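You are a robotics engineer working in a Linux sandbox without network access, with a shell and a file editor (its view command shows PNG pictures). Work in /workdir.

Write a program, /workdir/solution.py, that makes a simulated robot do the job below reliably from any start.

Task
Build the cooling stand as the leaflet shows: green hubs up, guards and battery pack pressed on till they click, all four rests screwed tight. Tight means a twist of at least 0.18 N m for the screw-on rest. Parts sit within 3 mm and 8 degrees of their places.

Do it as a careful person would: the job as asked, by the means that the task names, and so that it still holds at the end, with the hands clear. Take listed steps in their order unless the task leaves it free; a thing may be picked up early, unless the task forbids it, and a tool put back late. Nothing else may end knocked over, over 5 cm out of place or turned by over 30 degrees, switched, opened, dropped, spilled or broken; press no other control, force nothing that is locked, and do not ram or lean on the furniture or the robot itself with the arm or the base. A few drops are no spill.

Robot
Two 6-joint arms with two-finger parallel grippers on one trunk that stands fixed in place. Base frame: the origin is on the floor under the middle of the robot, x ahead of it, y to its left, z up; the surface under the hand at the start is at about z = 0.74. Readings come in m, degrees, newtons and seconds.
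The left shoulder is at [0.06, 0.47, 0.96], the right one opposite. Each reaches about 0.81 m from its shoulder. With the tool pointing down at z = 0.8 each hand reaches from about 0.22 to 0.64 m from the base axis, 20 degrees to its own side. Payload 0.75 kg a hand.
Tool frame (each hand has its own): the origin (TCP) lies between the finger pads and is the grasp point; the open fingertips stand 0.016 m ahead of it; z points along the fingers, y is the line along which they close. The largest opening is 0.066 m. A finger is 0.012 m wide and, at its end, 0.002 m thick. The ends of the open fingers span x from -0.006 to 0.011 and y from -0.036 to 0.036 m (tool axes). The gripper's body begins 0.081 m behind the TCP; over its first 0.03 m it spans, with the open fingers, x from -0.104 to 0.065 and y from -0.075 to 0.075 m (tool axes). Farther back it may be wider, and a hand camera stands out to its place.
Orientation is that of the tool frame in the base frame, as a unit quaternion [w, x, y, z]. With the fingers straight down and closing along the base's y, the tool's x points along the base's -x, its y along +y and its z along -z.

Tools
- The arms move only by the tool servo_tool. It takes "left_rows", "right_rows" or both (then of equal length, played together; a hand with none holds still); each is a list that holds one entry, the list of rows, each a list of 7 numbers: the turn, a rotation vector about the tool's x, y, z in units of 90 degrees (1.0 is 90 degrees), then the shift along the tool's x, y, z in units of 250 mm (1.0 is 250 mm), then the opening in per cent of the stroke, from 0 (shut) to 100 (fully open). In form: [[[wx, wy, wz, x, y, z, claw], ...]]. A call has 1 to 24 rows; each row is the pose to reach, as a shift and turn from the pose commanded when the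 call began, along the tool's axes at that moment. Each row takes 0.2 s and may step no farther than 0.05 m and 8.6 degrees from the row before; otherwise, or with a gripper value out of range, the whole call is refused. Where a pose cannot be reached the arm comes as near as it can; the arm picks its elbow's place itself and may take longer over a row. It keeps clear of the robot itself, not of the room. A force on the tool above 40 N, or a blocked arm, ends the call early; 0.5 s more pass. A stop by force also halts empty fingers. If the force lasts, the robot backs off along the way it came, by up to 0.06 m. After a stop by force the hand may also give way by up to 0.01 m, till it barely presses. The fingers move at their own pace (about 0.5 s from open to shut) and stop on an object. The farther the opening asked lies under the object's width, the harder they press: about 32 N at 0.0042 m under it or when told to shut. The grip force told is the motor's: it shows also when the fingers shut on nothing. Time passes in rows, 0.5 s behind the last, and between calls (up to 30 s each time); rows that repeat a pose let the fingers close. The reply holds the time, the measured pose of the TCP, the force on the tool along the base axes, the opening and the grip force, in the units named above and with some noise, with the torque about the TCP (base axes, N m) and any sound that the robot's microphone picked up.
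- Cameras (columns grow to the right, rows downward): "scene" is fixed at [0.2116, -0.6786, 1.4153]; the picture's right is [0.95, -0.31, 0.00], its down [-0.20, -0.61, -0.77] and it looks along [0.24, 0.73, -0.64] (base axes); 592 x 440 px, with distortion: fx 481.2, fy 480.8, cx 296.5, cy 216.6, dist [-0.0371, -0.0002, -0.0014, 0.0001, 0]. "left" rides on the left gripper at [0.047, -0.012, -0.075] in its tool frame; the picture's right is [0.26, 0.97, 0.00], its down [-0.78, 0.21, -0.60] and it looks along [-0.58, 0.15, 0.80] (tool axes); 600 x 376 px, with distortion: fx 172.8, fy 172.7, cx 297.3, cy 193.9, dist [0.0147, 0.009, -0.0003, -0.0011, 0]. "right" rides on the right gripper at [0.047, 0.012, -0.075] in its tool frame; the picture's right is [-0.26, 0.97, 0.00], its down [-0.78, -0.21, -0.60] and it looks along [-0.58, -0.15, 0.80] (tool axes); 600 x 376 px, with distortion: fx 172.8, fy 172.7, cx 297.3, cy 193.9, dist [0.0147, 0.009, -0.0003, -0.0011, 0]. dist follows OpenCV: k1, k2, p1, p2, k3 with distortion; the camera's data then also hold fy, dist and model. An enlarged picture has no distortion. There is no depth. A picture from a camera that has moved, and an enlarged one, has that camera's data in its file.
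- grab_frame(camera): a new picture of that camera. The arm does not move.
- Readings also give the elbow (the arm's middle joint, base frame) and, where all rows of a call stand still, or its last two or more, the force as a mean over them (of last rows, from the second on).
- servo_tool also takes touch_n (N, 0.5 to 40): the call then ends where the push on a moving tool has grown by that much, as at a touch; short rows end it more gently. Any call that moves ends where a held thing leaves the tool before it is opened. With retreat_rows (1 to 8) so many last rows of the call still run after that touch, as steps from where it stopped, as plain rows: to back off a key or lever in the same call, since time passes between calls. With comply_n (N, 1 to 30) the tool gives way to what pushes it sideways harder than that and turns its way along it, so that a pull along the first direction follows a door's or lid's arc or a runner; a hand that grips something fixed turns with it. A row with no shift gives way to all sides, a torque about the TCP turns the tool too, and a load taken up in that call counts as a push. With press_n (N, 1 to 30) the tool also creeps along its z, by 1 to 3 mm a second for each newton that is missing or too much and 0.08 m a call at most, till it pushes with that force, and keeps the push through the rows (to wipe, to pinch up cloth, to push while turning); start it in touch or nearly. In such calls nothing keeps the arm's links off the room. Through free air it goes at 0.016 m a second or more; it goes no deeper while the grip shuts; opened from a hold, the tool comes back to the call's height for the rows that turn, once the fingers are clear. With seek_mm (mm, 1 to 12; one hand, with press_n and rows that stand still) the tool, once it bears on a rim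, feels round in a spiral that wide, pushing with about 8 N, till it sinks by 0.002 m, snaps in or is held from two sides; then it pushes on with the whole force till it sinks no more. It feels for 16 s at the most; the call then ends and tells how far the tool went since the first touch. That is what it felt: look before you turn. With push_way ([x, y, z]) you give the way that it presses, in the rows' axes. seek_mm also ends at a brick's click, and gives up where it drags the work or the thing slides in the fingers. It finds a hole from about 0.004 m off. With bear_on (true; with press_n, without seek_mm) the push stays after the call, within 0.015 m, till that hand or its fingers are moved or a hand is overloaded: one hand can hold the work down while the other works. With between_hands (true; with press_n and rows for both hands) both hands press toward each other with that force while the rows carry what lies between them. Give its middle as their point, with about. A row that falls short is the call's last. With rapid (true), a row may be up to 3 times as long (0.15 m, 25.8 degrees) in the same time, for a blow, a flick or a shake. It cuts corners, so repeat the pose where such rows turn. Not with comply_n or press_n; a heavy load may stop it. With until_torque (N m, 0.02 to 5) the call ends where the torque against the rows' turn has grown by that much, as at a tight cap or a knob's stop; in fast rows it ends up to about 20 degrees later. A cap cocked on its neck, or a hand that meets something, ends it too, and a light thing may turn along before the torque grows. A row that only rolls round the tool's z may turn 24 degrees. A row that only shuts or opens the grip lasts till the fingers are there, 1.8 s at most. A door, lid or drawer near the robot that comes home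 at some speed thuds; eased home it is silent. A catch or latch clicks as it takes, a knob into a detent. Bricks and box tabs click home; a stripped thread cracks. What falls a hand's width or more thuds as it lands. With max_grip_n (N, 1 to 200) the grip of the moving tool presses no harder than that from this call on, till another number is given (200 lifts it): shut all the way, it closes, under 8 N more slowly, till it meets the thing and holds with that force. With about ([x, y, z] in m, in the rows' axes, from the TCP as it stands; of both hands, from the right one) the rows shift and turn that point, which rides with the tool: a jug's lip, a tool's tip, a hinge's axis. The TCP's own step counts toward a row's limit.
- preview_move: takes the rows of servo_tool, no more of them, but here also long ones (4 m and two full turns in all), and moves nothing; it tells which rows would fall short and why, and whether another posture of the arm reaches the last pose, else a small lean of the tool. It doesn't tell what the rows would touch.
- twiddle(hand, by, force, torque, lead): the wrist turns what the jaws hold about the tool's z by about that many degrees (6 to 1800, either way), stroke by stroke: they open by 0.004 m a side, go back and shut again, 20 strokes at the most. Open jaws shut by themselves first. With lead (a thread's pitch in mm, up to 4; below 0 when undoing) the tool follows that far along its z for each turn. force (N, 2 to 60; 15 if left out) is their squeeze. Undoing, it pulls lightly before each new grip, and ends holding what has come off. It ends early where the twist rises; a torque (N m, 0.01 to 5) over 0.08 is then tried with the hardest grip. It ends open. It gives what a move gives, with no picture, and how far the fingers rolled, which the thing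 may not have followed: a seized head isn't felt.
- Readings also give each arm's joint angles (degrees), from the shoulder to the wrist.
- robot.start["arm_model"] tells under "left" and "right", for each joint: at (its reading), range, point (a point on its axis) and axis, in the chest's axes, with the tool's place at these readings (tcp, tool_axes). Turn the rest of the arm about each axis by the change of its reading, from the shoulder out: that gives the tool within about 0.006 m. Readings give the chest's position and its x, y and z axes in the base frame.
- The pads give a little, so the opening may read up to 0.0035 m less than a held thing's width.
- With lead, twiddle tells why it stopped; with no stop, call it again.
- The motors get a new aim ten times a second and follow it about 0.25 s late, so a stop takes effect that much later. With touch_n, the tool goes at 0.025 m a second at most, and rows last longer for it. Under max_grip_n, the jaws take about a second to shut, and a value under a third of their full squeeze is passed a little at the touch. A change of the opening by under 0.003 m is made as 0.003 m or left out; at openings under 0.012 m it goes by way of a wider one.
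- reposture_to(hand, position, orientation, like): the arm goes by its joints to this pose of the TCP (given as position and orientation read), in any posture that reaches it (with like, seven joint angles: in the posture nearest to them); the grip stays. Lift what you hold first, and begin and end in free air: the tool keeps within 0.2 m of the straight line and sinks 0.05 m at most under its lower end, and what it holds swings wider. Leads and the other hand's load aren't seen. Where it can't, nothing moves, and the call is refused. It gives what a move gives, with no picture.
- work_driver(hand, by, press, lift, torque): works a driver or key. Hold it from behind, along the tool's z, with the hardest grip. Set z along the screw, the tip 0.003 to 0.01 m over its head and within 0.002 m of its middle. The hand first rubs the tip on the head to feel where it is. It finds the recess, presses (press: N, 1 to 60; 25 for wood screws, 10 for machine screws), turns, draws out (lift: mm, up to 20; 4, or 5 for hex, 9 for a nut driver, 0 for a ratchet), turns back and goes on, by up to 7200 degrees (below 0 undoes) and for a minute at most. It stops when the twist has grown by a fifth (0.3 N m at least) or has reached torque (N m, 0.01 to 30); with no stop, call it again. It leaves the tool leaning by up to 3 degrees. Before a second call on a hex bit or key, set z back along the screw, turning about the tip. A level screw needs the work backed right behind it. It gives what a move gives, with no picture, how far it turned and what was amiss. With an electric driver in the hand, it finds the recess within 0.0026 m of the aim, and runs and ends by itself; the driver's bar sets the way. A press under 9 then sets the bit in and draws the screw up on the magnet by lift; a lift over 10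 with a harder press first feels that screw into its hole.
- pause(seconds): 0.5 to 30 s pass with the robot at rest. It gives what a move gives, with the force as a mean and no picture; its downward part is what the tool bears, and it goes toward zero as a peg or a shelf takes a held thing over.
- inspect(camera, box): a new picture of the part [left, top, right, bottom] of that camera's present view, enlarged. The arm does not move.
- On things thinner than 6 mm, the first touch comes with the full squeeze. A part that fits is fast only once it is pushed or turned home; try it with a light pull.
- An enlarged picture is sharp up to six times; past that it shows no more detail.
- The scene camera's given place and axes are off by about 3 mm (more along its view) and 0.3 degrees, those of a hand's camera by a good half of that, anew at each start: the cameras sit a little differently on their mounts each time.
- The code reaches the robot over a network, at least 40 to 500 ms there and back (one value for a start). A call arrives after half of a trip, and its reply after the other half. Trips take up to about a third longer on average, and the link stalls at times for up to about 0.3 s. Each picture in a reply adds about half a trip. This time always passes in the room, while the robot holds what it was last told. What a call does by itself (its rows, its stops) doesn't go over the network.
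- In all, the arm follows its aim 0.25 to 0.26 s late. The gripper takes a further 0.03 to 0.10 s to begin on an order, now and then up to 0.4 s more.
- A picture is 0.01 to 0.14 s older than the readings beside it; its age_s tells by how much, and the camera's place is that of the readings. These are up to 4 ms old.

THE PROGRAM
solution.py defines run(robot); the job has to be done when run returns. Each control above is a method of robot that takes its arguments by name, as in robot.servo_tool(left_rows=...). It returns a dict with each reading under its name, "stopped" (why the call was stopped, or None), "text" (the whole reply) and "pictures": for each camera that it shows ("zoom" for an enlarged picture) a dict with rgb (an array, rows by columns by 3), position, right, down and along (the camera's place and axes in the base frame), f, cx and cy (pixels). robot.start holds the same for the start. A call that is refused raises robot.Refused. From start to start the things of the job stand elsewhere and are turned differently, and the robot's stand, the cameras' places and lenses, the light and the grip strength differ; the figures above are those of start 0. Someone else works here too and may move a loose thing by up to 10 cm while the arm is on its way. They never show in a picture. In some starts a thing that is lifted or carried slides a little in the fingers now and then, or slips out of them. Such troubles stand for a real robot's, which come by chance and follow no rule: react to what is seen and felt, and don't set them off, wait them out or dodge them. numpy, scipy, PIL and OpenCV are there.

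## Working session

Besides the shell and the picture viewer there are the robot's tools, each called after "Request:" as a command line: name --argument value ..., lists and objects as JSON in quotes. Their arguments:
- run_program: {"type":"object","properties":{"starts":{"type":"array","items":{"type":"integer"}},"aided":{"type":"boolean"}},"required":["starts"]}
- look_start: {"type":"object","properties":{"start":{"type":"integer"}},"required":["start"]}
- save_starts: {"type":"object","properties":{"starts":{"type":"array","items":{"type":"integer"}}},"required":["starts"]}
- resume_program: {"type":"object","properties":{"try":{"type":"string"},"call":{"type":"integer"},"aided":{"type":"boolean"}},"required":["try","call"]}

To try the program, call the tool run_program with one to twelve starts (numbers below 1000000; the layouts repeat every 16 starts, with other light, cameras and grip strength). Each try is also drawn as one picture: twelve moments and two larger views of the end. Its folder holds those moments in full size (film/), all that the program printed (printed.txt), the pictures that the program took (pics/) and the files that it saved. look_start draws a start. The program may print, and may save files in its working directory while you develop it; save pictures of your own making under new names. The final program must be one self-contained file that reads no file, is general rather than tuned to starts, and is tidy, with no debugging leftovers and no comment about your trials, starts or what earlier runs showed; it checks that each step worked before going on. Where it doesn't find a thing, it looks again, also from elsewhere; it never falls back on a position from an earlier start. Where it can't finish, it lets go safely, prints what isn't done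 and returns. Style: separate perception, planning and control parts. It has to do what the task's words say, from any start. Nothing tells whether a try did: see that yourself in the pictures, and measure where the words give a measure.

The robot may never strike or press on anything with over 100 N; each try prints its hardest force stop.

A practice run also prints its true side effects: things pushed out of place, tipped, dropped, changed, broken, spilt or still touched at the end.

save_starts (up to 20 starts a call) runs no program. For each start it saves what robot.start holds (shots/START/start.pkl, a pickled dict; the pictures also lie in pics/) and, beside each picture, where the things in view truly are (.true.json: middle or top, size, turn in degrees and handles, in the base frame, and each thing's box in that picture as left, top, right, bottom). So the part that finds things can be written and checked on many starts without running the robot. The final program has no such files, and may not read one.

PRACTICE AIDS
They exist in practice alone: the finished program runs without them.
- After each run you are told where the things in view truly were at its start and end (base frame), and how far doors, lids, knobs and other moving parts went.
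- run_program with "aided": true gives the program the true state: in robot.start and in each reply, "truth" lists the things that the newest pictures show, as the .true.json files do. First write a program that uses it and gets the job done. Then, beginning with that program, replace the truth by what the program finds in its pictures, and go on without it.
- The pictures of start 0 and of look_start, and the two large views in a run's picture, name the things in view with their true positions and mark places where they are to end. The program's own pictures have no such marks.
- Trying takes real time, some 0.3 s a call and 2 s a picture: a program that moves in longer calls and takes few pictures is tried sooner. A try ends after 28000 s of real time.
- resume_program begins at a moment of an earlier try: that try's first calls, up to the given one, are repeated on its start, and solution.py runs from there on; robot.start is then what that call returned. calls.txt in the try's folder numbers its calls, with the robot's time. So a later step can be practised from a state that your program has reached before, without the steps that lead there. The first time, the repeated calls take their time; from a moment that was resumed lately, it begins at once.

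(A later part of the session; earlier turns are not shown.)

```bash
cd /workdir && cat src/n_hand.py
```

```text
# ======================================================================================
# Control: a hand's skills
# ======================================================================================

class Hand:
    """An arm and its camera at work on the table."""

    def __init__(self, robot, side, layout):
        self.side, self.layout = side, layout
        self.arm = Arm(robot, side)
        self.camera = HandCamera(robot, self.arm)
        self.linkage = self.arm.linkage
        self.parked = False
        self.part = self.grip = None           # what the fingers hold, and how as last seen

    # ---- getting about

    def swing_to(self, tool):
        """Go to a pose by the joints alone; for moves high over the table."""
        self.parked = False
        self.arm.follow([self.linkage.angles(tool)], 0.04)

    def travel(self, tool):
        """Go to a pose over the top of everything."""
        self.parked = False
        arm = self.arm
        route = plan_route(self.linkage, Obstacles(self.layout, self.part), arm.tool, tool,
                           max(arm.opening, arm.claw), self.grip.load if self.part else ())
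        arm.follow(route, 0.032 if self.part else 0.042)

    def park(self):
        if not self.parked:
            home = pose(self.linkage.shoulder + (0.21, 0, 0.04), DOWN)
            (self.swing_to if self.layout.board is None else self.travel)(home)
            self.parked = True

    # ---- looking

    def spot(self, part, radius):
        """Look at a loose part and bring its place up to date. Gives the place as seen, or None."""
        shape = part.shape
        view = self.camera.look(part.middle, radius + 1.5 * max(*shape.half, shape.height / 2))
        leeway = (8, 5, 0.5 if shape is POST and abs(part.place[2, 2]) > 0.99 else 4, 8)
        fit = search_shape(view, shape, [part.place], leeway, radius, self.layout.solids(part, part.middle))
        if fit.score < 0.55:
            return None
        part.place = self.layout.grounded(shape, fit.place)
        return settled(shape, fit.place)

    def check_hold(self, *also):
        """See how the part lies in the fingers, in a picture that also shows some other points."""
        part, tool, shape = self.part, self.arm.tool, self.part.shape
        part.place = tool @ inverse(self.grip.tool)
        if self.arm.opening < self.grip.width - 5 * MM:
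            raise Setback(f"the {shape.name} has slipped out")
        view = self.camera.look([part.middle, *also], 0.075 if also else 0.05)
        leeway = (2, 2, 1 if shape is POST else 2, 3)
        fit = search_shape(view, shape, [part.place], leeway, 3 * MM)
        if fit.score < 0.7:
            slid = [turn(tool[:3, 1] * angle, carry(tool, FINGERTIP * (1, 0, 0.7))) @ part.place
                    for angle in range(-32, 33, 8)]
            other = search_shape(view, shape, slid, (4, 4, 4, 4), 9 * MM, tries=5)
            other = fit_shape(view, shape, other.place, leeway, 4)
            fit = other if other.score > fit.score + 0.1 else fit
        if fit.score < 0.45:
            raise Setback(f"the {shape.name} does not lie right in the fingers")
        part.place = fit.place
        self.grip = replace(self.grip, tool=inverse(fit.place) @ tool)
        return view

    def check_plate(self, view, near, part=None):
        """Bring the plate's place up to date, most exactly near a point; a part may stand in the way."""
        layout = self.layout
        stand, others, pivot = layout.stand(part), part.solids if part else (), carry(inverse(layout.plate), near)
        fit = fit_shape(view, stand, layout.plate, (3, 1, 0.25, 1), 8, others, pivot)
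        if fit.score < 0.6:
            wide = search_shape(view, stand, [layout.plate], (10, 1, 0.25, 4), 15 * MM, others, pivot)
            fit = wide if wide.score > fit.score + 0.1 else fit
        if fit.count > 20:
            if fit.score < 0.4:
                raise Setback("the plate is not where it was")
            layout.move_plate(turn(spin_of(swing(fit.place[:3, 2], Z)), near) @ fit.place)

    def examine(self, part, place):
        """Look at a part that should be at a place on the plate. The fit is in the plate's frame, too."""
        layout, shape = self.layout, part.shape
        part.place = layout.plate @ place
        view = self.camera.look(part.middle, 0.07)
        self.check_plate(view, part.middle, part)
        fit = fit_shape(view, shape, layout.plate @ place, (1, 2, 1 if shape.period else 0.3, 1.5), 8,
                        layout.solids(part, part.middle))
        part.place = fit.place
        return replace(fit, place=inverse(layout.plate) @ fit.place)

    # ---- taking and letting go

    def pick(self, move):
        arm, part, grip = self.arm, move.part, move.grip
        part.place = move.pick @ inverse(grip.tool)
        arm.claw = min(grip.width + PICK_SPARE, WIDEST)
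        self.travel(pose(Z * 0.05) @ move.pick)
        for radius, height, speed in ((12 * MM, 0.016, 0.012), (4 * MM, 0, 0.005)):
            place = self.spot(part, radius)
            if place is None:
                raise Setback(f"the {part.shape.name} is not where it was")
            arm.go(pose(Z * height) @ place @ grip.tool, speed)
        self.land(place @ grip.tool, (2 * MM, 2 * MM, 1 * MM))
        self.part, self.grip = part, replace(grip, tool=inverse(place) @ arm.tool)
        arm.shut()
        note('picked', opening=arm.opening, err=(arm.tool - place @ grip.tool)[:3, 3] / MM)
        if not grip.width - 5 * MM < arm.opening < grip.width + 2.5 * MM:
            self.part = None
            raise Setback(f"the fingers did not get hold of the {part.shape.name}")
        off_middle = carry(inverse(self.grip.tool), part.shape.middle)[1]
        self.grip = replace(grip, tool=self.grip.tool @ pose(Y * off_middle))
        arm.rise(0.05)
        self.check_hold()

    def land(self, tool, tolerance):
        """Edge closer to a pose till the tool is within the tolerance along x, y and z."""
        for _ in range(3):
            if (np.abs(self.arm.tool - tool)[:3, 3] > tolerance).any():
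                self.arm.go(tool, 0.004)

    def release(self):
        arm, part = self.arm, self.part
        part.place = arm.tool @ inverse(self.grip.tool)
        self.part = None
        arm.open(self.grip.width + PUT_SPARE)

    def set_down(self, tool, grip):
        """Put the held part on the table, where a tool pose and a grip would have it."""
        part, goal = self.part, tool @ inverse(grip.tool)
        self.travel(pose(Z * 0.05) @ tool)
        with suppress(Setback):
            self.check_hold()
        exact = goal @ self.grip.tool
        if gap(exact, tool)[1] < 10 and awkwardness(self.linkage, exact) < np.inf:
            tool = exact
        lowest = [carry(place, part.shape.wire)[:, 2].min() for place in (goal, tool @ inverse(self.grip.tool))]
        self.arm.go(pose(Z * (lowest[0] - lowest[1] - 2 * MM)) @ tool, 0.008, free=False)
        self.release()
        part.place = self.layout.grounded(part.shape, part.place)
        self.arm.rise(0.05)

    # ---- fitting

    def tool_over(self, goal, height):
        """The tool pose that has the held part so high over a goal in the plate's frame."""
        return pose(Z * height) @ self.layout.plate @ goal @ self.grip.tool

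    def sight(self, goal):
        """How far the held part's holes are beside those at a goal, and how high over them."""
        shape = self.part.shape
        middle = carry(self.layout.plate @ goal, shape.middle)
        self.check_plate(self.check_hold(middle), middle, self.part)
        holes = np.array([(-1, 1, 0), (1, -1, 0)]) * np.minimum([*shape.half, 0], 20 * MM) * bool(shape.period)
        holes = holes - Z * shape.height
        miss = carry(self.part.place, holes) - carry(self.layout.plate @ goal, holes)
        note('miss', err=miss / MM, tilt=spin_of(swing(Z, self.part.place[:3, 2])), f=self.arm.force)
        return np.linalg.norm(miss[:, :2], axis=1).max(), miss[:, 2].mean()

    def thread(self, seat):
        """Bring the held part over its pins, stud or holder and let it down as far as it goes by itself."""
        arm, layout = self.arm, self.layout
        _, tool = best_stance(self.linkage, Obstacles(layout, self.part), self.grip, layout.plate @ seat.place, PUT_SPARE)
        if tool is None:
            raise Setback(f"the {seat.shape.name} lies askew in the fingers")
        goal = inverse(layout.plate) @ tool @ inverse(self.grip.tool)
        self.travel(self.tool_over(goal, seat.entry + 0.018))
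        self.sight(goal)
        for _ in range(6):
            for _ in range(5):
                arm.go(self.tool_over(goal, seat.entry + 3 * MM), 0.005)
                if self.sight(goal)[0] < 0.9 * MM:
                    break
            depth = arm.tool[2, 3] - self.tool_over(goal, max(seat.entry - 8 * MM, -3 * MM))[2, 3]
            arm.go(pose(-Z * depth) @ arm.tool, 0.004, free=False)
            height = self.sight(goal)[1]
            note('probe', below=(seat.entry - height) / MM)
            if height < seat.entry - 2 * MM:
                if seat.entry > 11 * MM:
                    arm.go(self.tool_over(goal, -2 * MM), 0.006, free=False)
                return goal
        raise Setback(f"the {seat.shape.name} would not go on")

    def press(self):
        """Push the held part down harder and harder till it clicks. Tells if it did."""
        arm = self.arm
        arm.sounds = ""
        for force in (8, 12, 16, 20, 24, 27, 30):
            with suppress(Setback):
                arm.bear(-Z * force)
            note('press', F=force, f=arm.force, heard=arm.sounds)
            if "snap" in arm.sounds or "click" in arm.sounds:
                break
        arm.bear(-Z)
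        return "snap" in arm.sounds or "click" in arm.sounds

    # ---- screwing

    def twist(self, top, angle, drift=0.0, speed=0.045):
        """Turn clockwise about the upright through a point, with a drift on top. Gives the twist in N m."""
        arm, start = self.arm, self.arm.tool
        drift = drift - Z * THREAD_PITCH * angle / 360
        arm.follow([self.linkage.angles(pose(drift * share) @ turn(-Z * angle * share, top) @ start)
                    for share in np.linspace(0, 1, int(angle / 8) + 2)[1:]], speed, free=False)
        return arm.strain[5] / -arm.tool[2, 2]

    def start_thread(self, seat):
        """Give the held rest its first turn, as far as there is room, bearing on it lightly."""
        arm, top = self.arm, carry(self.layout.plate, seat.place[:3, 3])
        obstacles = Obstacles(self.layout, self.part)
        angle = 0
        while angle < 120 and room_to_turn(self.linkage, obstacles, turn(-Z * (angle + 5), top) @ arm.tool,
                                           self.grip.width + PUT_SPARE):
            angle += 5
        if angle:
            self.twist(top, angle, -Z * 4 * MM)

    def tighten(self, top, room):
        """Turn on in small steps for as long as the rest resists. Gives the angle and the highest twist."""
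        step, twists = 4, []
        while len(twists) < 2 or (max(twists) > SNUG_TWIST and step * len(twists) < min(room, 36)):
            twists.append(self.twist(top, step))
            if len(twists) > 1 and twists[-1] > TIGHT_TWIST and twists[-2] > SNUG_TWIST:
                break
        note('tighten', tw=np.array(twists) * 100, op=self.arm.opening)
        return step * len(twists), max(np.minimum(twists[1:], np.add(twists[:-1], TIGHT_TWIST - SNUG_TWIST)))

    def screw(self, part, stroke):
        """Run a rest down its stud, stroke by stroke, and tighten it.

        A light grip runs it down and slips when it meets the post. Each stroke near the end begins
        with a try under a firm grip, which still slips before the thread could strip.
        """
        arm, layout, seat = self.arm, self.layout, part.seat
        height = (inverse(layout.plate) @ part.place - seat.place)[2, 3]
        light, firm, drift = 10, 21, np.zeros(3)
        speed = 0.11 if stroke.length > 200 else 0.07

        def top():
            return carry(layout.plate, seat.place[:3, 3] + Z * height)

        arm.claw = wide = stroke.grip.width + PICK_SPARE
        self.travel(pose(Z * 0.035) @ stroke.tool(top()))
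        arm.go(pose(Z * 0.015) @ stroke.tool(top()), 0.012)
        for count in range(int(9 * 360 / stroke.length) + 6):
            before = top()
            fit = self.examine(part, pose(Z * height) @ seat.place)
            if fit.score < 0.4:
                raise Setback("the screw-on rest does not show on its stud")
            height += 0.7 * ((fit.place - seat.place)[2, 3] - height)
            if count:       # lean against what dragged the plate along in the last stroke
                drift = np.clip(0.9 * drift - 0.6 * (top() - before) * (1, 1, 0), -3 * MM, 3 * MM)
            self.land(stroke.tool(top()), (1.5 * MM, 1.5 * MM, 2 * MM))
            note('stroke', h=height / MM, top=top() / MM, off=(arm.tool - stroke.tool(top()))[:3, 3] / MM, drift=drift / MM)
            done, twist, last_turns = 0, 0.0, height < 1 * MM
            if last_turns:
                arm.shut(firm)
                done, twist = self.tighten(top(), stroke.length)
            if twist > TIGHT_TWIST:
                note('tight', twist=twist)
                arm.open(wide)
                arm.rise(0.04)
                return
            if twist > SNUG_TWIST:
                firm = min(firm + 3, 30)
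            else:
                arm.shut(light)
                angle = min(stroke.length - done, 200 if last_turns else 360)
                tw = self.twist(top(), angle, drift - Z * 3 * MM * (height > 4.5 * MM), speed)
                note('turned', done=done + angle, tw=np.array([tw]) * 100, f=arm.force, op=arm.opening)
                done, height = done + angle, max(height - THREAD_PITCH * angle / 360, -1 * MM)
            arm.open(wide)
            arm.follow([self.linkage.angles(stroke.tool(top(), angle))
                        for angle in np.linspace(done, 0, int(done / 8) + 2)], speed + 0.015)
        raise Setback("the screw-on rest does not come tight")
```

```bash
cd /workdir && cat src/s_survey.py src/w_job.py src/z_run.py
```

```text
# ======================================================================================
# The job: getting to know the table
# ======================================================================================

KIT = {FILTER: 3, FAN: 3, GUARD: 3, BATTERY: 1, POST: 4, REST: 4}


class Bench:
    """Both hands and what they know of the table. One hand works at a time."""

    # Where the hands look from: x, y and the tool's lean ahead.
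    PLATE_STATIONS = ((0.44, 0.14, 0), (0.40, 0.30, 10), (0.50, 0.30, 0), (0.36, 0.05, 0))
    STATIONS = {"left": ((0.37, 0.56, 0), (0.58, 0.54, 10), (0.55, 0.30, 10), (0.37, 0.32, 0), (0.38, 0.09, 0)),
                "right": ((0.37, -0.30, 0), (0.57, -0.31, 10), (0.52, -0.09, 20), (0.37, -0.09, 0))}
    # Round the plate: how far back and up from its middle, the tool's roll, its lean ahead and aside.
    CALIBRATION_POSES = ((0.13, 0.17, 0, 10, 0), (0.12, 0.10, 40, 10, 0), (0.12, 0.10, -40, 10, 0),
                         (0.07, 0.11, 0, 30, 0), (0.12, 0.12, 0, 15, 25), (0.12, 0.12, 0, 15, -25),
                         (0.17, 0.10, 0, 0, 0))

    def __init__(self, robot):
        self.layout = Layout()
        self.hands = {side: Hand(robot, side, self.layout) for side in ("right", "left")}
        self.linkages = {side: hand.linkage for side, hand in self.hands.items()}

    def use(self, side):
        for hand in self.hands.values():
            if hand.side != side:
                hand.park()
        return self.hands[side]

    def calibrate(self):
        calibration = None
        for side in ("left", "right"):
            hand = self.use(side)
            view, plate = self.seek_plate(hand)
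            calibration = calibration or Calibration([each.camera for each in self.hands.values()],
                                                     level(plate, PLATE_TOP))
            calibration.add(hand.camera, view, plate)
            hand.camera.balance(view, plate)
            for back, up, roll, ahead, aside in self.CALIBRATION_POSES:
                middle = calibration.plate[:3, 3]
                outward = heading(middle - hand.linkage.shoulder)
                rotation = about(Z, outward) @ about(X, aside) @ about(-Y, ahead) @ about(Z, roll) @ DOWN
                hand.swing_to(drawn_in(hand.linkage, pose(middle - compass(outward) * back + Z * up, rotation), 40))
                view = hand.camera.look(carry(calibration.plate, PLATE.solids[0].corners), 0.01)
                fit = search_shape(view, PLATE, [calibration.plate], (20, 20, 5, 5), 20 * MM)
                fit = fit_shape(view, PLATE, fit.place, (20, 20, 5, 5), 4)
                if fit.score > 0.55:
                    calibration.add(hand.camera, view, fit.place)
        self.layout.plate = calibration.plate

    def seek_plate(self, hand):
        for x, y, lean in self.PLATE_STATIONS:
            hand.swing_to(pose((x, y * np.sign(hand.linkage.shoulder[1]), 0.97), about(-Y, lean) @ DOWN))
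            view = hand.camera.look()
            fit = find_plate(view)
            if fit.score > 0.55 and fit.count > 200:
                return view, fit.place
        raise Setback("the stand's plate was not found")

    def survey(self):
        """Look over the whole table with both hands."""
        views = []
        for side in ("right", "left"):
            hand = self.use(side)
            hand.arm.open(0.015)
            for x, y, lean in self.STATIONS[side]:
                hand.swing_to(drawn_in(hand.linkage, pose((x, y, 0.96), about(-Y, lean) @ DOWN), 36))
                views.append(hand.camera.look())
                self.register(hand, views[-1])
        self.layout.board = find_board(views)
        for fixture in (self.layout.board, find_leaflet(views, self.layout.plate)):
            if fixture is not None:
                self.layout.add_fixture(fixture)
        for part in self.layout.parts:
            part.place = self.layout.grounded(part.shape, part.place)

    def look_from(self, point):
        """A wide view of the table round a point, by the nearer hand."""
        side = min(self.hands, key=lambda side: np.linalg.norm(point - self.linkages[side].shoulder))
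        hand = self.use(side)
        outward = heading(point - hand.linkage.shoulder)
        station = pose((*(point - compass(outward) * 0.05)[:2], 0.95), about(Z, outward) @ about(-Y, 15) @ DOWN)
        hand.arm.claw = 0.015
        hand.travel(drawn_in(hand.linkage, station, 36))
        return hand, hand.camera.look()

    def review(self, point):
        """Look again round a point: forget the loose parts that are gone, and take in those that are new."""
        layout = self.layout
        hand, view = self.look_from(point)
        for part in layout.loose():
            near = np.linalg.norm(part.middle - point) < 0.12 and view.shows(part.middle[None])[0]
            if near and hand.spot(part, 6 * MM) is None:
                layout.parts.remove(part)
        self.register(hand, view, True)

    def missing(self):
        return [shape for shape, count in KIT.items() if sum(part.shape is shape for part in self.layout.parts) < count]

    def search(self, point):
        """Look round a point, and then farther and farther from it, till the kit is complete."""
        self.review(point)
        spots = [np.array([x, y, BOARD_TOP]) for x in (0.36, 0.5, 0.64) for y in np.arange(-0.3, 0.55, 0.2)]
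        for spot in sorted(spots, key=lambda spot: np.linalg.norm(spot - point)):
            if self.missing():
                self.review(spot)

    def register(self, hand, view, on_plate=False):
        """Take a closer look at whatever in the view may be a part that isn't known yet."""
        layout, to_camera = self.layout, inverse(view.camera)
        for shape, spot in colour_spots(view):
            ray = carry(to_camera, view.on_level(view.project(spot), TABLE_TOP))
            known = [solid for part in layout.things() if not (on_plate and (part.shape is PLATE or part.seat and part.shape is not shape))
                     for solid in part.solids] + layout.fixtures[1:]
            if shape not in self.missing() or any(solid.at(to_camera).hides(ray[None], 3 * MM)[0] for solid in known):
                continue
            floor = PLATE_TOP if layout.over_plate(view.on_level(view.project(spot), PLATE_TOP)) else BOARD_TOP - 4 * MM
            spot = view.on_level(view.project(spot), floor + 0.012)
            fit = find_part(hand.camera.look(spot, 0.045), shape, spot, floor, layout.solids(near=spot))
            foot = carry(fit.place, shape.wire)[:, 2].min()
            if fit.score > 0.6 and fit.count > 0.36 * len(shape.edges(Z + X * 0.3)) and -0.02 < foot - floor < 0.04:
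                layout.parts.append(Part(shape, layout.grounded(shape, fit.place) if layout.board else fit.place))


# ======================================================================================
# The job: the leaflet's steps
# ======================================================================================

def seats_for(shape, spots, top, tips):
    """Seats with the part's top at one height over the plate, on things whose tips are at another."""
    return [Seat(shape, pose(spot + Z * top), tips - top + shape.height) for spot in spots]


SEATS = (seats_for(FILTER, BAYS, 8.7 * MM, PIN_HEIGHT)
         + seats_for(FAN, BAYS, 23.8 * MM, PIN_HEIGHT)
         + seats_for(GUARD, BAYS, 33 * MM, PIN_HEIGHT)
         + seats_for(BATTERY, [HOLDER], BATTERY_HEIGHT, HOLDER_HEIGHT)
         + seats_for(POST, STUDS, POST_HEIGHT, STUD_HEIGHT)
         + seats_for(REST, STUDS, POST_HEIGHT + REST_HEIGHT, STUD_HEIGHT))


class Builder:
    """Fills the seats one after the other, and starts a step anew where it went wrong."""

    TRIES = 8

    def __init__(self, bench):
        self.bench, self.layout = bench, bench.layout
        self.done = []
        self.move = None

    def build(self):
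        for seat in SEATS:
            tries = 0
            while seat not in self.done:
                tries += 1
                if tries > self.TRIES:
                    raise Setback(f"a {seat.shape.name} could not be fitted")
                try:
                    self.advance(seat)
                except Setback as setback:
                    print(f"{seat.shape.name}: {setback}")
                    note('setback', why=str(setback))
                    self.recover(seat)
                snapshot(self.bench, 'step', done=len(self.done))

    def advance(self, seat):
        """One move toward filling a seat."""
        layout = self.layout
        part = next((part for part in layout.parts if part.seat is seat), None)
        if part is None:
            parts = layout.loose(seat.shape)
            parts = [part for part in parts if layout.over_plate(part.middle)] or parts
            self.move = move = parts and plan_move(self.bench.linkages, layout, parts, seat)
            if not move:
                raise Setback("none can be taken")
            note('plan', shape=seat.shape.name, side=move.side, final=move.final, cost=move.cost, at=move.part.middle / MM,
                 lean=angle_between(move.put[:3, 2], -Z), q=self.bench.linkages[move.side].angles(move.put))
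            hand, part = self.bench.use(move.side), move.part
            hand.pick(move)
            if not move.final:
                hand.set_down(move.put, move.grip)
                return
            self.fit(hand, seat)
        if seat.shape is REST:
            stroke = plan_stroke(self.bench.linkages, Obstacles(layout, part), part.place[:3, 3])
            if stroke is None:
                raise Setback("there is no room to turn it")
            note('strokeplan', side=stroke.side, length=stroke.length, lean=angle_between(stroke.grip.tool[:3, 2], -Z))
            self.bench.use(stroke.side).screw(part, stroke)
        self.done.append(seat)

    def fit(self, hand, seat):
        """Put the held part into its seat, and see that it is there."""
        part, shape = hand.part, seat.shape
        goal = hand.thread(seat)
        if shape in (GUARD, BATTERY) and not hand.press():
            raise Setback("it did not click")
        if shape is REST:
            hand.start_thread(seat)
        hand.release()
        hand.arm.rise(0.04)
        fit = hand.examine(part, pose(Z * 5.3 * MM * (shape is REST)) @ seat.place)
        note('seated', shape=shape.name, score=fit.score, count=fit.count, off=(fit.place - seat.place)[:3, 3] / MM)
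        if fit.score < 0.4 or gap(fit.place, seat.place)[0] > (8 * MM if shape is REST else 2.2 * MM):
            raise Setback("it does not sit in its place")
        part.seat, part.place = seat, self.layout.plate @ level(fit.place, None if shape is REST else seat.place[2, 3])

    def recover(self, seat):
        """Free the hands, and look what has become of things."""
        move = self.move
        for hand in self.bench.hands.values():
            if hand.parked:
                continue
            point = hand.arm.tool[:3, 3]
            if hand.part and hand.arm.opening < hand.grip.width - 5 * MM:
                self.layout.parts.remove(hand.part)
                hand.part = None
            if hand.part:
                hand.arm.rise(0.05)
                hand.set_down(move.pick, move.grip)
                point = move.pick[:3, 3]
            else:
                hand.arm.open(min(max(hand.arm.opening, hand.arm.claw) + PUT_SPARE, WIDEST))
                hand.arm.rise(0.04)
        self.bench.search(point)


def run(robot):
    bench = Bench(robot)
    builder = Builder(bench)
    try:
        bench.calibrate()
        bench.survey()
        builder.build()
    except Setback as setback:
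        print(f"Stopped: {setback}")
    for hand in bench.hands.values():
        hand.park()
```

```bash
cd /workdir && cat src/a_linkage.py src/c_fit.py src/d_camera.py
```

```text
def about(axis, angle):
    """Rotation matrix of a turn about one of the coordinate axes."""
    return spin(axis * angle)


class Linkage:
    """One arm's joints: waist, shoulder, elbow, forearm roll, wrist pitch and wrist roll."""

    UPPER, FORE, HAND = np.array([0.06, 0.0, 0.3]), 0.3, 0.2
    REACH = 0.81
    STRAIGHT = np.degrees(np.arctan2(UPPER[0], UPPER[2]))         # the elbow's angle at full stretch

    def __init__(self, start, side):
        model = start["arm_model"][side]
        self.shoulder = np.add(start["chest position"], model["point"][1])
        self.low, self.high = np.delete(model["range"], 2, axis=0).T

    def joints(self, q):
        """A point on each joint's axis, the axes, and the tool's pose."""
        waist = about(Z, q[0])
        fore = waist @ about(Y, q[1] + q[2])
        rolled = fore @ about(Z, q[3])
        hand = rolled @ about(Y, q[4]) @ about(Z, q[5])
        elbow = self.shoulder + waist @ about(Y, q[1]) @ self.UPPER
        wrist = elbow + fore[:, 2] * self.FORE
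        return (np.array([self.shoulder, self.shoulder, elbow, wrist, wrist, wrist]),
                np.array([Z, waist[:, 1], waist[:, 1], fore[:, 2], rolled[:, 1], hand[:, 2]]),
                pose(wrist + hand[:, 2] * self.HAND, hand))

    def tool(self, q):
        return self.joints(q)[2]

    def jacobian(self, q):
        """The TCP's shift and turn for a radian of each joint."""
        points, axes, tool = self.joints(q)
        return np.c_[np.cross(axes, tool[:3, 3] - points), axes].T

    def weight(self, q):
        """The torque of the arm's own weight about each joint."""
        points, axes, tool = self.joints(q)
        shoulder, elbow, wrist = points[1:4]
        links = (((shoulder + elbow) / 2, 7.8, 2), ((elbow + wrist) / 2, 7.3, 3), ((wrist + tool[:3, 3]) / 2, 8.8, 6))
        return sum((np.cross(middle - points, -newtons * Z) * axes).sum(axis=1) * (np.arange(6) < carriers)
                   for middle, newtons, carriers in links)

    def angles(self, tool):
        """The joint angles for a tool pose; out of reach, the elbow comes out straight."""
        x, y, z = tool[:3, 3] - tool[:3, 2] * self.HAND - self.shoulder
        upper = np.linalg.norm(self.UPPER)
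        bend = np.arccos(np.clip((x * x + y * y + z * z - upper ** 2 - self.FORE ** 2)
                                 / (2 * upper * self.FORE), -1, 1))
        pitch = np.arctan2(np.hypot(x, y), z) - np.arctan2(self.FORE * np.sin(bend), upper + self.FORE * np.cos(bend))
        waist = heading((x, y))
        m = (about(Z, waist) @ about(Y, np.degrees(pitch + bend))).T @ tool[:3, :3]
        return np.array([waist, np.degrees(pitch) - self.STRAIGHT, np.degrees(bend) + self.STRAIGHT,
                         heading(m[:, 2]), angle_between(m[:, 2], Z), heading((-m[2, 0], m[2, 1]))])


# ======================================================================================
# Perception: pictures, and fitting a shape's edges to them
# ======================================================================================

class View:
    """An undistorted picture, the pose of its camera, and the bodies that stand in the way."""

    def __init__(self, picture, camera=None, screens=(), gains=1.0):
        self.rgb = cv2.GaussianBlur(np.float32(picture["rgb"] * gains), (0, 0), 0.7)
        self.f = float(picture["f"])
        self.centre = np.array([picture["cx"], picture["cy"]], float)
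        self.size = np.array(self.rgb.shape[1::-1])
        self.camera = camera_pose(picture) if camera is None else camera
        self.screens = list(screens)          # in the camera's frame
        self.tones = {}

    def tone(self, blur):
        """The log colours, smoothed over so many pixels."""
        blur = round(blur)
        if blur not in self.tones:
            self.tones[blur] = logs(cv2.GaussianBlur(self.rgb, (0, 0), blur * 0.5))
        return self.tones[blur]

    def pixels(self, points):
        """Pixels of points that are given in the camera's frame."""
        return self.centre + self.f * points[..., :2] / np.maximum(points[..., 2:], 1e-3)

    def project(self, points):
        return self.pixels(carry(inverse(self.camera), points))

    def ray(self, pixel):
        return unit(self.camera[:3, :3] @ np.append((pixel - self.centre) / self.f, 1.0))

    def on_level(self, pixel, z):
        ray = self.ray(pixel)
        return self.camera[:3, 3] + ray * (z - self.camera[2, 3]) / min(ray[2], -1e-3)

    def inside(self, pixels, margin=3):
        return ((pixels >= margin) & (pixels < self.size - margin)).all(axis=-1)

    def sample(self, pixels, image=None):
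        pixels = np.asarray(pixels, np.float32)
        return cv2.remap(self.rgb if image is None else image, pixels[..., 0], pixels[..., 1],
                         cv2.INTER_LINEAR, borderMode=cv2.BORDER_REPLICATE)

    def shows(self, points, others=()):
        """Which points (base frame) are in the picture and hidden neither by a screen nor by others."""
        to_camera = inverse(self.camera)
        points = carry(to_camera, points)
        seen = self.inside(self.pixels(points)) & (points[:, 2] > 0.02)
        for solid in self.screens:
            seen &= ~solid.hides(points, 0.6 * MM)
        for solid in others:
            seen &= ~solid.at(to_camera).hides(points, 0.8 * MM)
        return seen

    def visible_edges(self, shape, place, others=()):
        """The rows of a shape's edge table that should show if it lies at the given place."""
        in_camera = inverse(self.camera) @ place
        table = shape.edges_seen(inverse(in_camera)[:3, 3], place[2, :3])
        table = table[self.shows(carry(place, table[:, POINT]), others)]
        points = carry(in_camera, table[:, POINT])
        seen = np.ones(len(table), bool)
        for solid in shape.solids:
            seen &= ~solid.at(in_camera).hides(points, -0.7 * MM)
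        return table[seen]

    def share_shown(self, shape, place, others=()):
        """How much of a shape's edges is in plain sight."""
        table = shape.edges_seen(carry(inverse(place), self.camera[:3, 3]), place[2, :3])
        return np.average(self.shows(carry(place, table[:, POINT]), others), weights=table[:, WEIGHT])

    def trace(self, table, in_camera):
        """Pixels and outward normals of an edge table at one pose, or at a stack of poses."""
        rotation = np.swapaxes(in_camera[..., :3, :3], -1, -2)
        points = table[:, POINT] @ rotation + in_camera[..., None, :3, 3]
        pixels = self.pixels(points)
        along = unit(self.pixels(points + 0.1 * MM * table[:, ALONG] @ rotation) - pixels)
        outward = self.pixels(points + 0.1 * MM * table[:, OUTWARD] @ rotation) - pixels
        normals = along[..., ::-1] * [1, -1]
        return pixels, normals * np.where((normals * outward).sum(axis=-1, keepdims=True) < 0, -1, 1)


def camera_pose(picture):
    axes = np.array([picture["right"], picture["down"], picture["along"]], float).T
    u, _, vt = np.linalg.svd(axes)
    return pose(picture["position"], u @ vt)


def logs(rgb):
    return np.log(rgb + 12.0)


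def contrast(inner, outer, table):
    """How well the step between two log colours agrees with the one an edge table expects: 0 to 1."""
    step, colour = inner - outer, table[..., COLOUR]
    expected = np.abs(colour).sum(axis=-1) > 0
    amount = np.where(expected, (step * colour).sum(axis=-1), 0.45 * np.linalg.norm(step, axis=-1))
    return np.clip((amount * table[..., GAIN] - 0.03) / 0.15, 0.0, 1.0)


def edge_candidates(view, pixels, normals, table, reach, keep=4):
    """Offsets along each normal at which the picture has an edge, and how well each suits."""
    side = 3
    steps = np.arange(-reach - side, reach + side + 1)
    track = pixels[:, None] + steps[:, None] * normals[:, None]
    along = normals[:, None, ::-1] * [1, -1]
    profile = sum(view.sample(track + k * along) for k in (-1, 0, 1)) / 3
    slope = np.linalg.norm(profile[:, 2:] - profile[:, :-2], axis=2)
    before, here, after = (slope[:, side - 1 + k:slope.shape[1] - side + 1 + k] for k in (-1, 0, 1))
    tone = logs(profile)
    suits = contrast(tone[:, :-2 * side], tone[:, 2 * side:], table[:, None])
    suits *= (here >= before) & (here > after) & (here > 2.5)
    offsets = steps[side:-side] + 0.5 * (before - after) / np.minimum(before - 2 * here + after, -1e-6)
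    rank = suits * here ** 0.5
    best = np.argsort(-rank, axis=1)[:, :keep]
    rank = np.take_along_axis(rank, best, 1)
    suits = np.take_along_axis(suits, best, 1) * (0.4 + 0.6 * rank / np.maximum(rank[:, :1], 1e-6))
    return np.take_along_axis(np.clip(offsets, -reach - 1, reach + 1), best, 1), suits


@dataclass
class Fit:
    place: np.ndarray       # pose in the base frame
    score: float = 0.0      # share of the expected edges that were found
    count: float = 0.0      # edge points that were expected


def best_of(*fits):
    return max(fits, key=lambda fit: fit.score)


def fit_shape(view, shape, guess, leeway, reach=8, others=(), pivot=None, start=None):
    """Move a shape till its edges lie on those of the picture, from up to reach pixels away.

    leeway tells how far the guess may be off: sideways and along the shape's z in mm, in tilt and
    about its z in degrees, the turns taken about the pivot. start is where the search begins.
    """
    pivot = shape.middle if pivot is None else pivot
    scale = np.repeat([*np.multiply(leeway[:2], MM), *np.radians(leeway[2:])], [2, 1, 2, 1])
    to_camera = inverse(view.camera)
    place = guess if start is None else start
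    for span in sorted({reach, max(3, reach // 2), 3}, reverse=True):
        table = view.visible_edges(shape, place, others)
        if len(table) < 12:
            return Fit(place)
        pixels, normals = view.trace(table, to_camera @ place)
        offsets, suits = edge_candidates(view, pixels, normals, table, span)
        for width in np.geomspace(span * 0.7, max(0.8, span * 0.2), 5):
            in_camera = to_camera @ place
            points = carry(in_camera, table[:, POINT])
            misses = offsets - ((view.pixels(points) - pixels) * normals).sum(axis=1)[:, None]
            belief = suits * np.exp(-0.5 * (misses / width) ** 2)
            pick = belief.argmax(axis=1)[:, None]
            miss = np.take_along_axis(misses, pick, 1)[:, 0]
            weight = np.take_along_axis(belief, pick, 1)[:, 0] * table[:, WEIGHT]
            pull = np.c_[normals, -(normals * points[:, :2]).sum(axis=1) / points[:, 2]]
            pull = (pull * view.f / points[:, 2:]) @ in_camera[:3, :3]
            jacobian = np.c_[pull, np.cross(table[:, POINT] - pivot, pull)] * scale
            drift = inverse(guess) @ place
            drift = np.r_[carry(drift, pivot) - pivot, np.radians(spin_of(drift))] / scale
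            trust = weight / (1.0 + width) ** 2
            normal = jacobian.T @ (jacobian * trust[:, None]) + np.eye(6)
            step = np.linalg.solve(normal, jacobian.T @ (trust * miss) - drift) * scale
            place = place @ pose(step[:3]) @ turn(np.degrees(step[3:]), pivot)
    found = (suits * np.exp(-0.5 * (misses / 1.3) ** 2)).max(axis=1)
    return Fit(place, float(found @ table[:, WEIGHT] / table[:, WEIGHT].sum()), table[:, WEIGHT].sum())


def search_shape(view, shape, guesses, leeway, radius, others=(), pivot=None, tries=3):
    """Like fit_shape, for one of several guesses that may be off by the radius across the view."""
    eye, axes = view.camera[:3, 3], view.camera[:3, :3]
    step = max(radius / 8, 1.5 * MM)
    shifts = np.arange(-round(radius / step), round(radius / step) + 1) * step
    shifts = np.array(list(itertools.product(shifts, shifts))) @ axes[:, :2].T
    starts = []
    for guess in guesses:
        table = view.visible_edges(shape, guess, others)
        if len(table) < 12:
            continue
        table = table[::max(1, len(table) // 120)]
        depth = (carry(guess, table[:, POINT].mean(axis=0)) - eye) @ axes[:, 2]
        blur = np.clip(view.f * step / depth, 2, 12)
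        places = np.tile(guess, (len(shifts), 1, 1))
        places[:, :3, 3] += shifts
        pixels, normals = view.trace(table, inverse(view.camera) @ places)
        inner, outer = (0.6 * view.sample(pixels + k * blur * normals, view.tone(blur)) for k in (-1, 1))
        scores = (contrast(inner, outer, table) * view.inside(pixels)) @ table[:, WEIGHT]
        for _ in range(-(-tries // len(guesses))):
            best = scores.argmax()
            starts.append((scores[best] / (table[:, WEIGHT].sum() + 5), guess, places[best], int(3 * blur)))
            scores[np.linalg.norm(shifts - shifts[best], axis=1) < 2.5 * step] = -1
    best = Fit(guesses[0])
    for _, guess, start, reach in sorted(starts, key=lambda entry: -entry[0])[:tries]:
        best = best_of(best, fit_shape(view, shape, guess, leeway, reach, others, pivot, start))
        if best.score > 0.85:
            break
    return best


# ======================================================================================
# Perception: the hand cameras, and what the arms' readings are off by
# ======================================================================================

class HandCamera:
    """The camera on a gripper. Its views are placed by the arm's true pose and its own true mount."""

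    def __init__(self, robot, arm):
        self.robot, self.arm = robot, arm
        self.lens = View(robot.start["pictures"][arm.side])
        self.given_mount = self.mount = inverse(arm.read_tool) @ self.lens.camera
        self.gains = np.ones(3)

    def balance(self, view, plate):
        """Take out the colour cast, going by the green of the board round the plate."""
        points = carry(plate, rectangle(-0.11, 0.088, -0.19, 0.19, -PLATE_HEIGHT, ANY, 5 * MM)[:, POINT])
        points = points[view.shows(points, [solid.at(plate) for solid in PLATE.solids])]
        if len(points) > 30:
            tone = logs(view.sample(view.project(points)[None])[0])
            self.gains = self.gains * np.exp(np.array([-0.19, 0, -0.17]) - np.median(tone - tone[:, 1:2], axis=0))

    def look(self, points=None, margin=0.0):
        """A picture of the whole field, or enlarged to just show the points with a margin round them."""
        low, high = np.zeros(2), self.lens.size.astype(float)
        if points is not None:
            points = carry(inverse(self.arm.tool @ self.mount), np.atleast_2d(points))
            pixels, border = self.lens.pixels(points), self.lens.f * margin / np.maximum(points[:, 2:], 0.03)
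            corners = np.clip([(pixels - border).min(axis=0), (pixels + border).max(axis=0)], low, high)
            half = np.clip((np.ptp(corners, axis=0) / high).max(), 1 / 6, 1) * high / 2
            middle = np.clip(corners.mean(axis=0), half, high - half)
            low, high = middle - half, middle + half
        reply = self.robot.inspect(camera=self.arm.side, box=[int(round(v)) for v in (*low, *high)])
        screens = [solid.at(inverse(self.mount)) for solid in finger_solids(self.arm.opening)]
        return View(reply["pictures"]["zoom"], self.arm.tool @ self.mount, screens, self.gains)


class Calibration:
    """Finds the joints' offsets, the cameras' mounts and the plate's place from views of the plate."""

    ARM_DOUBT = np.array([1.5, 1, 1, 3, 3, 4, 2, 2, 2, 0.25, 0.25, 0.25])     # degrees, mm, degrees
    PLATE_DOUBT = np.array([60, 60, 0.7, 15])                                 # mm, degrees
    NOISE = np.repeat([0.5, 0.12], 3)                                         # mm, degrees

    def __init__(self, cameras, plate):
        self.cameras, self.first_plate, self.plate = cameras, plate, plate
        self.sightings = []
        self.doubts = np.r_[np.tile(self.ARM_DOUBT, len(cameras)), self.PLATE_DOUBT]
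        self.values = np.zeros(len(self.doubts))

    def unpack(self, values):
        arms = {camera: (row[:6], camera.given_mount @ pose(row[6:9] * MM, spin(row[9:])))
                for camera, row in zip(self.cameras, values[:-4].reshape(-1, 12))}
        return arms, self.first_plate @ pose(values[-4:-1] * MM, spin(Z * values[-1]))

    def misses(self, values):
        arms, plate = self.unpack(values)
        result = [values / self.doubts]
        for camera, q, in_camera in self.sightings:
            offsets, mount = arms[camera]
            tool = camera.arm.linkage.tool(q + offsets)
            error = tool @ mount @ in_camera @ inverse(plate)
            result.append(np.r_[(carry(error, tool[:3, 3]) - tool[:3, 3]) / MM, spin_of(error)] / self.NOISE)
        return np.concatenate(result)

    def add(self, camera, view, seen_plate):
        """Take in one more view, and put the result to use."""
        self.sightings.append((camera, camera.arm.q, inverse(view.camera) @ seen_plate))
        self.values = least_squares(self.misses, self.values, loss="soft_l1", f_scale=2, xtol=1e-4, ftol=1e-4).x
        arms, self.plate = self.unpack(self.values)
        for each, (offsets, mount) in arms.items():
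            each.arm.offsets, each.mount = offsets, mount
```

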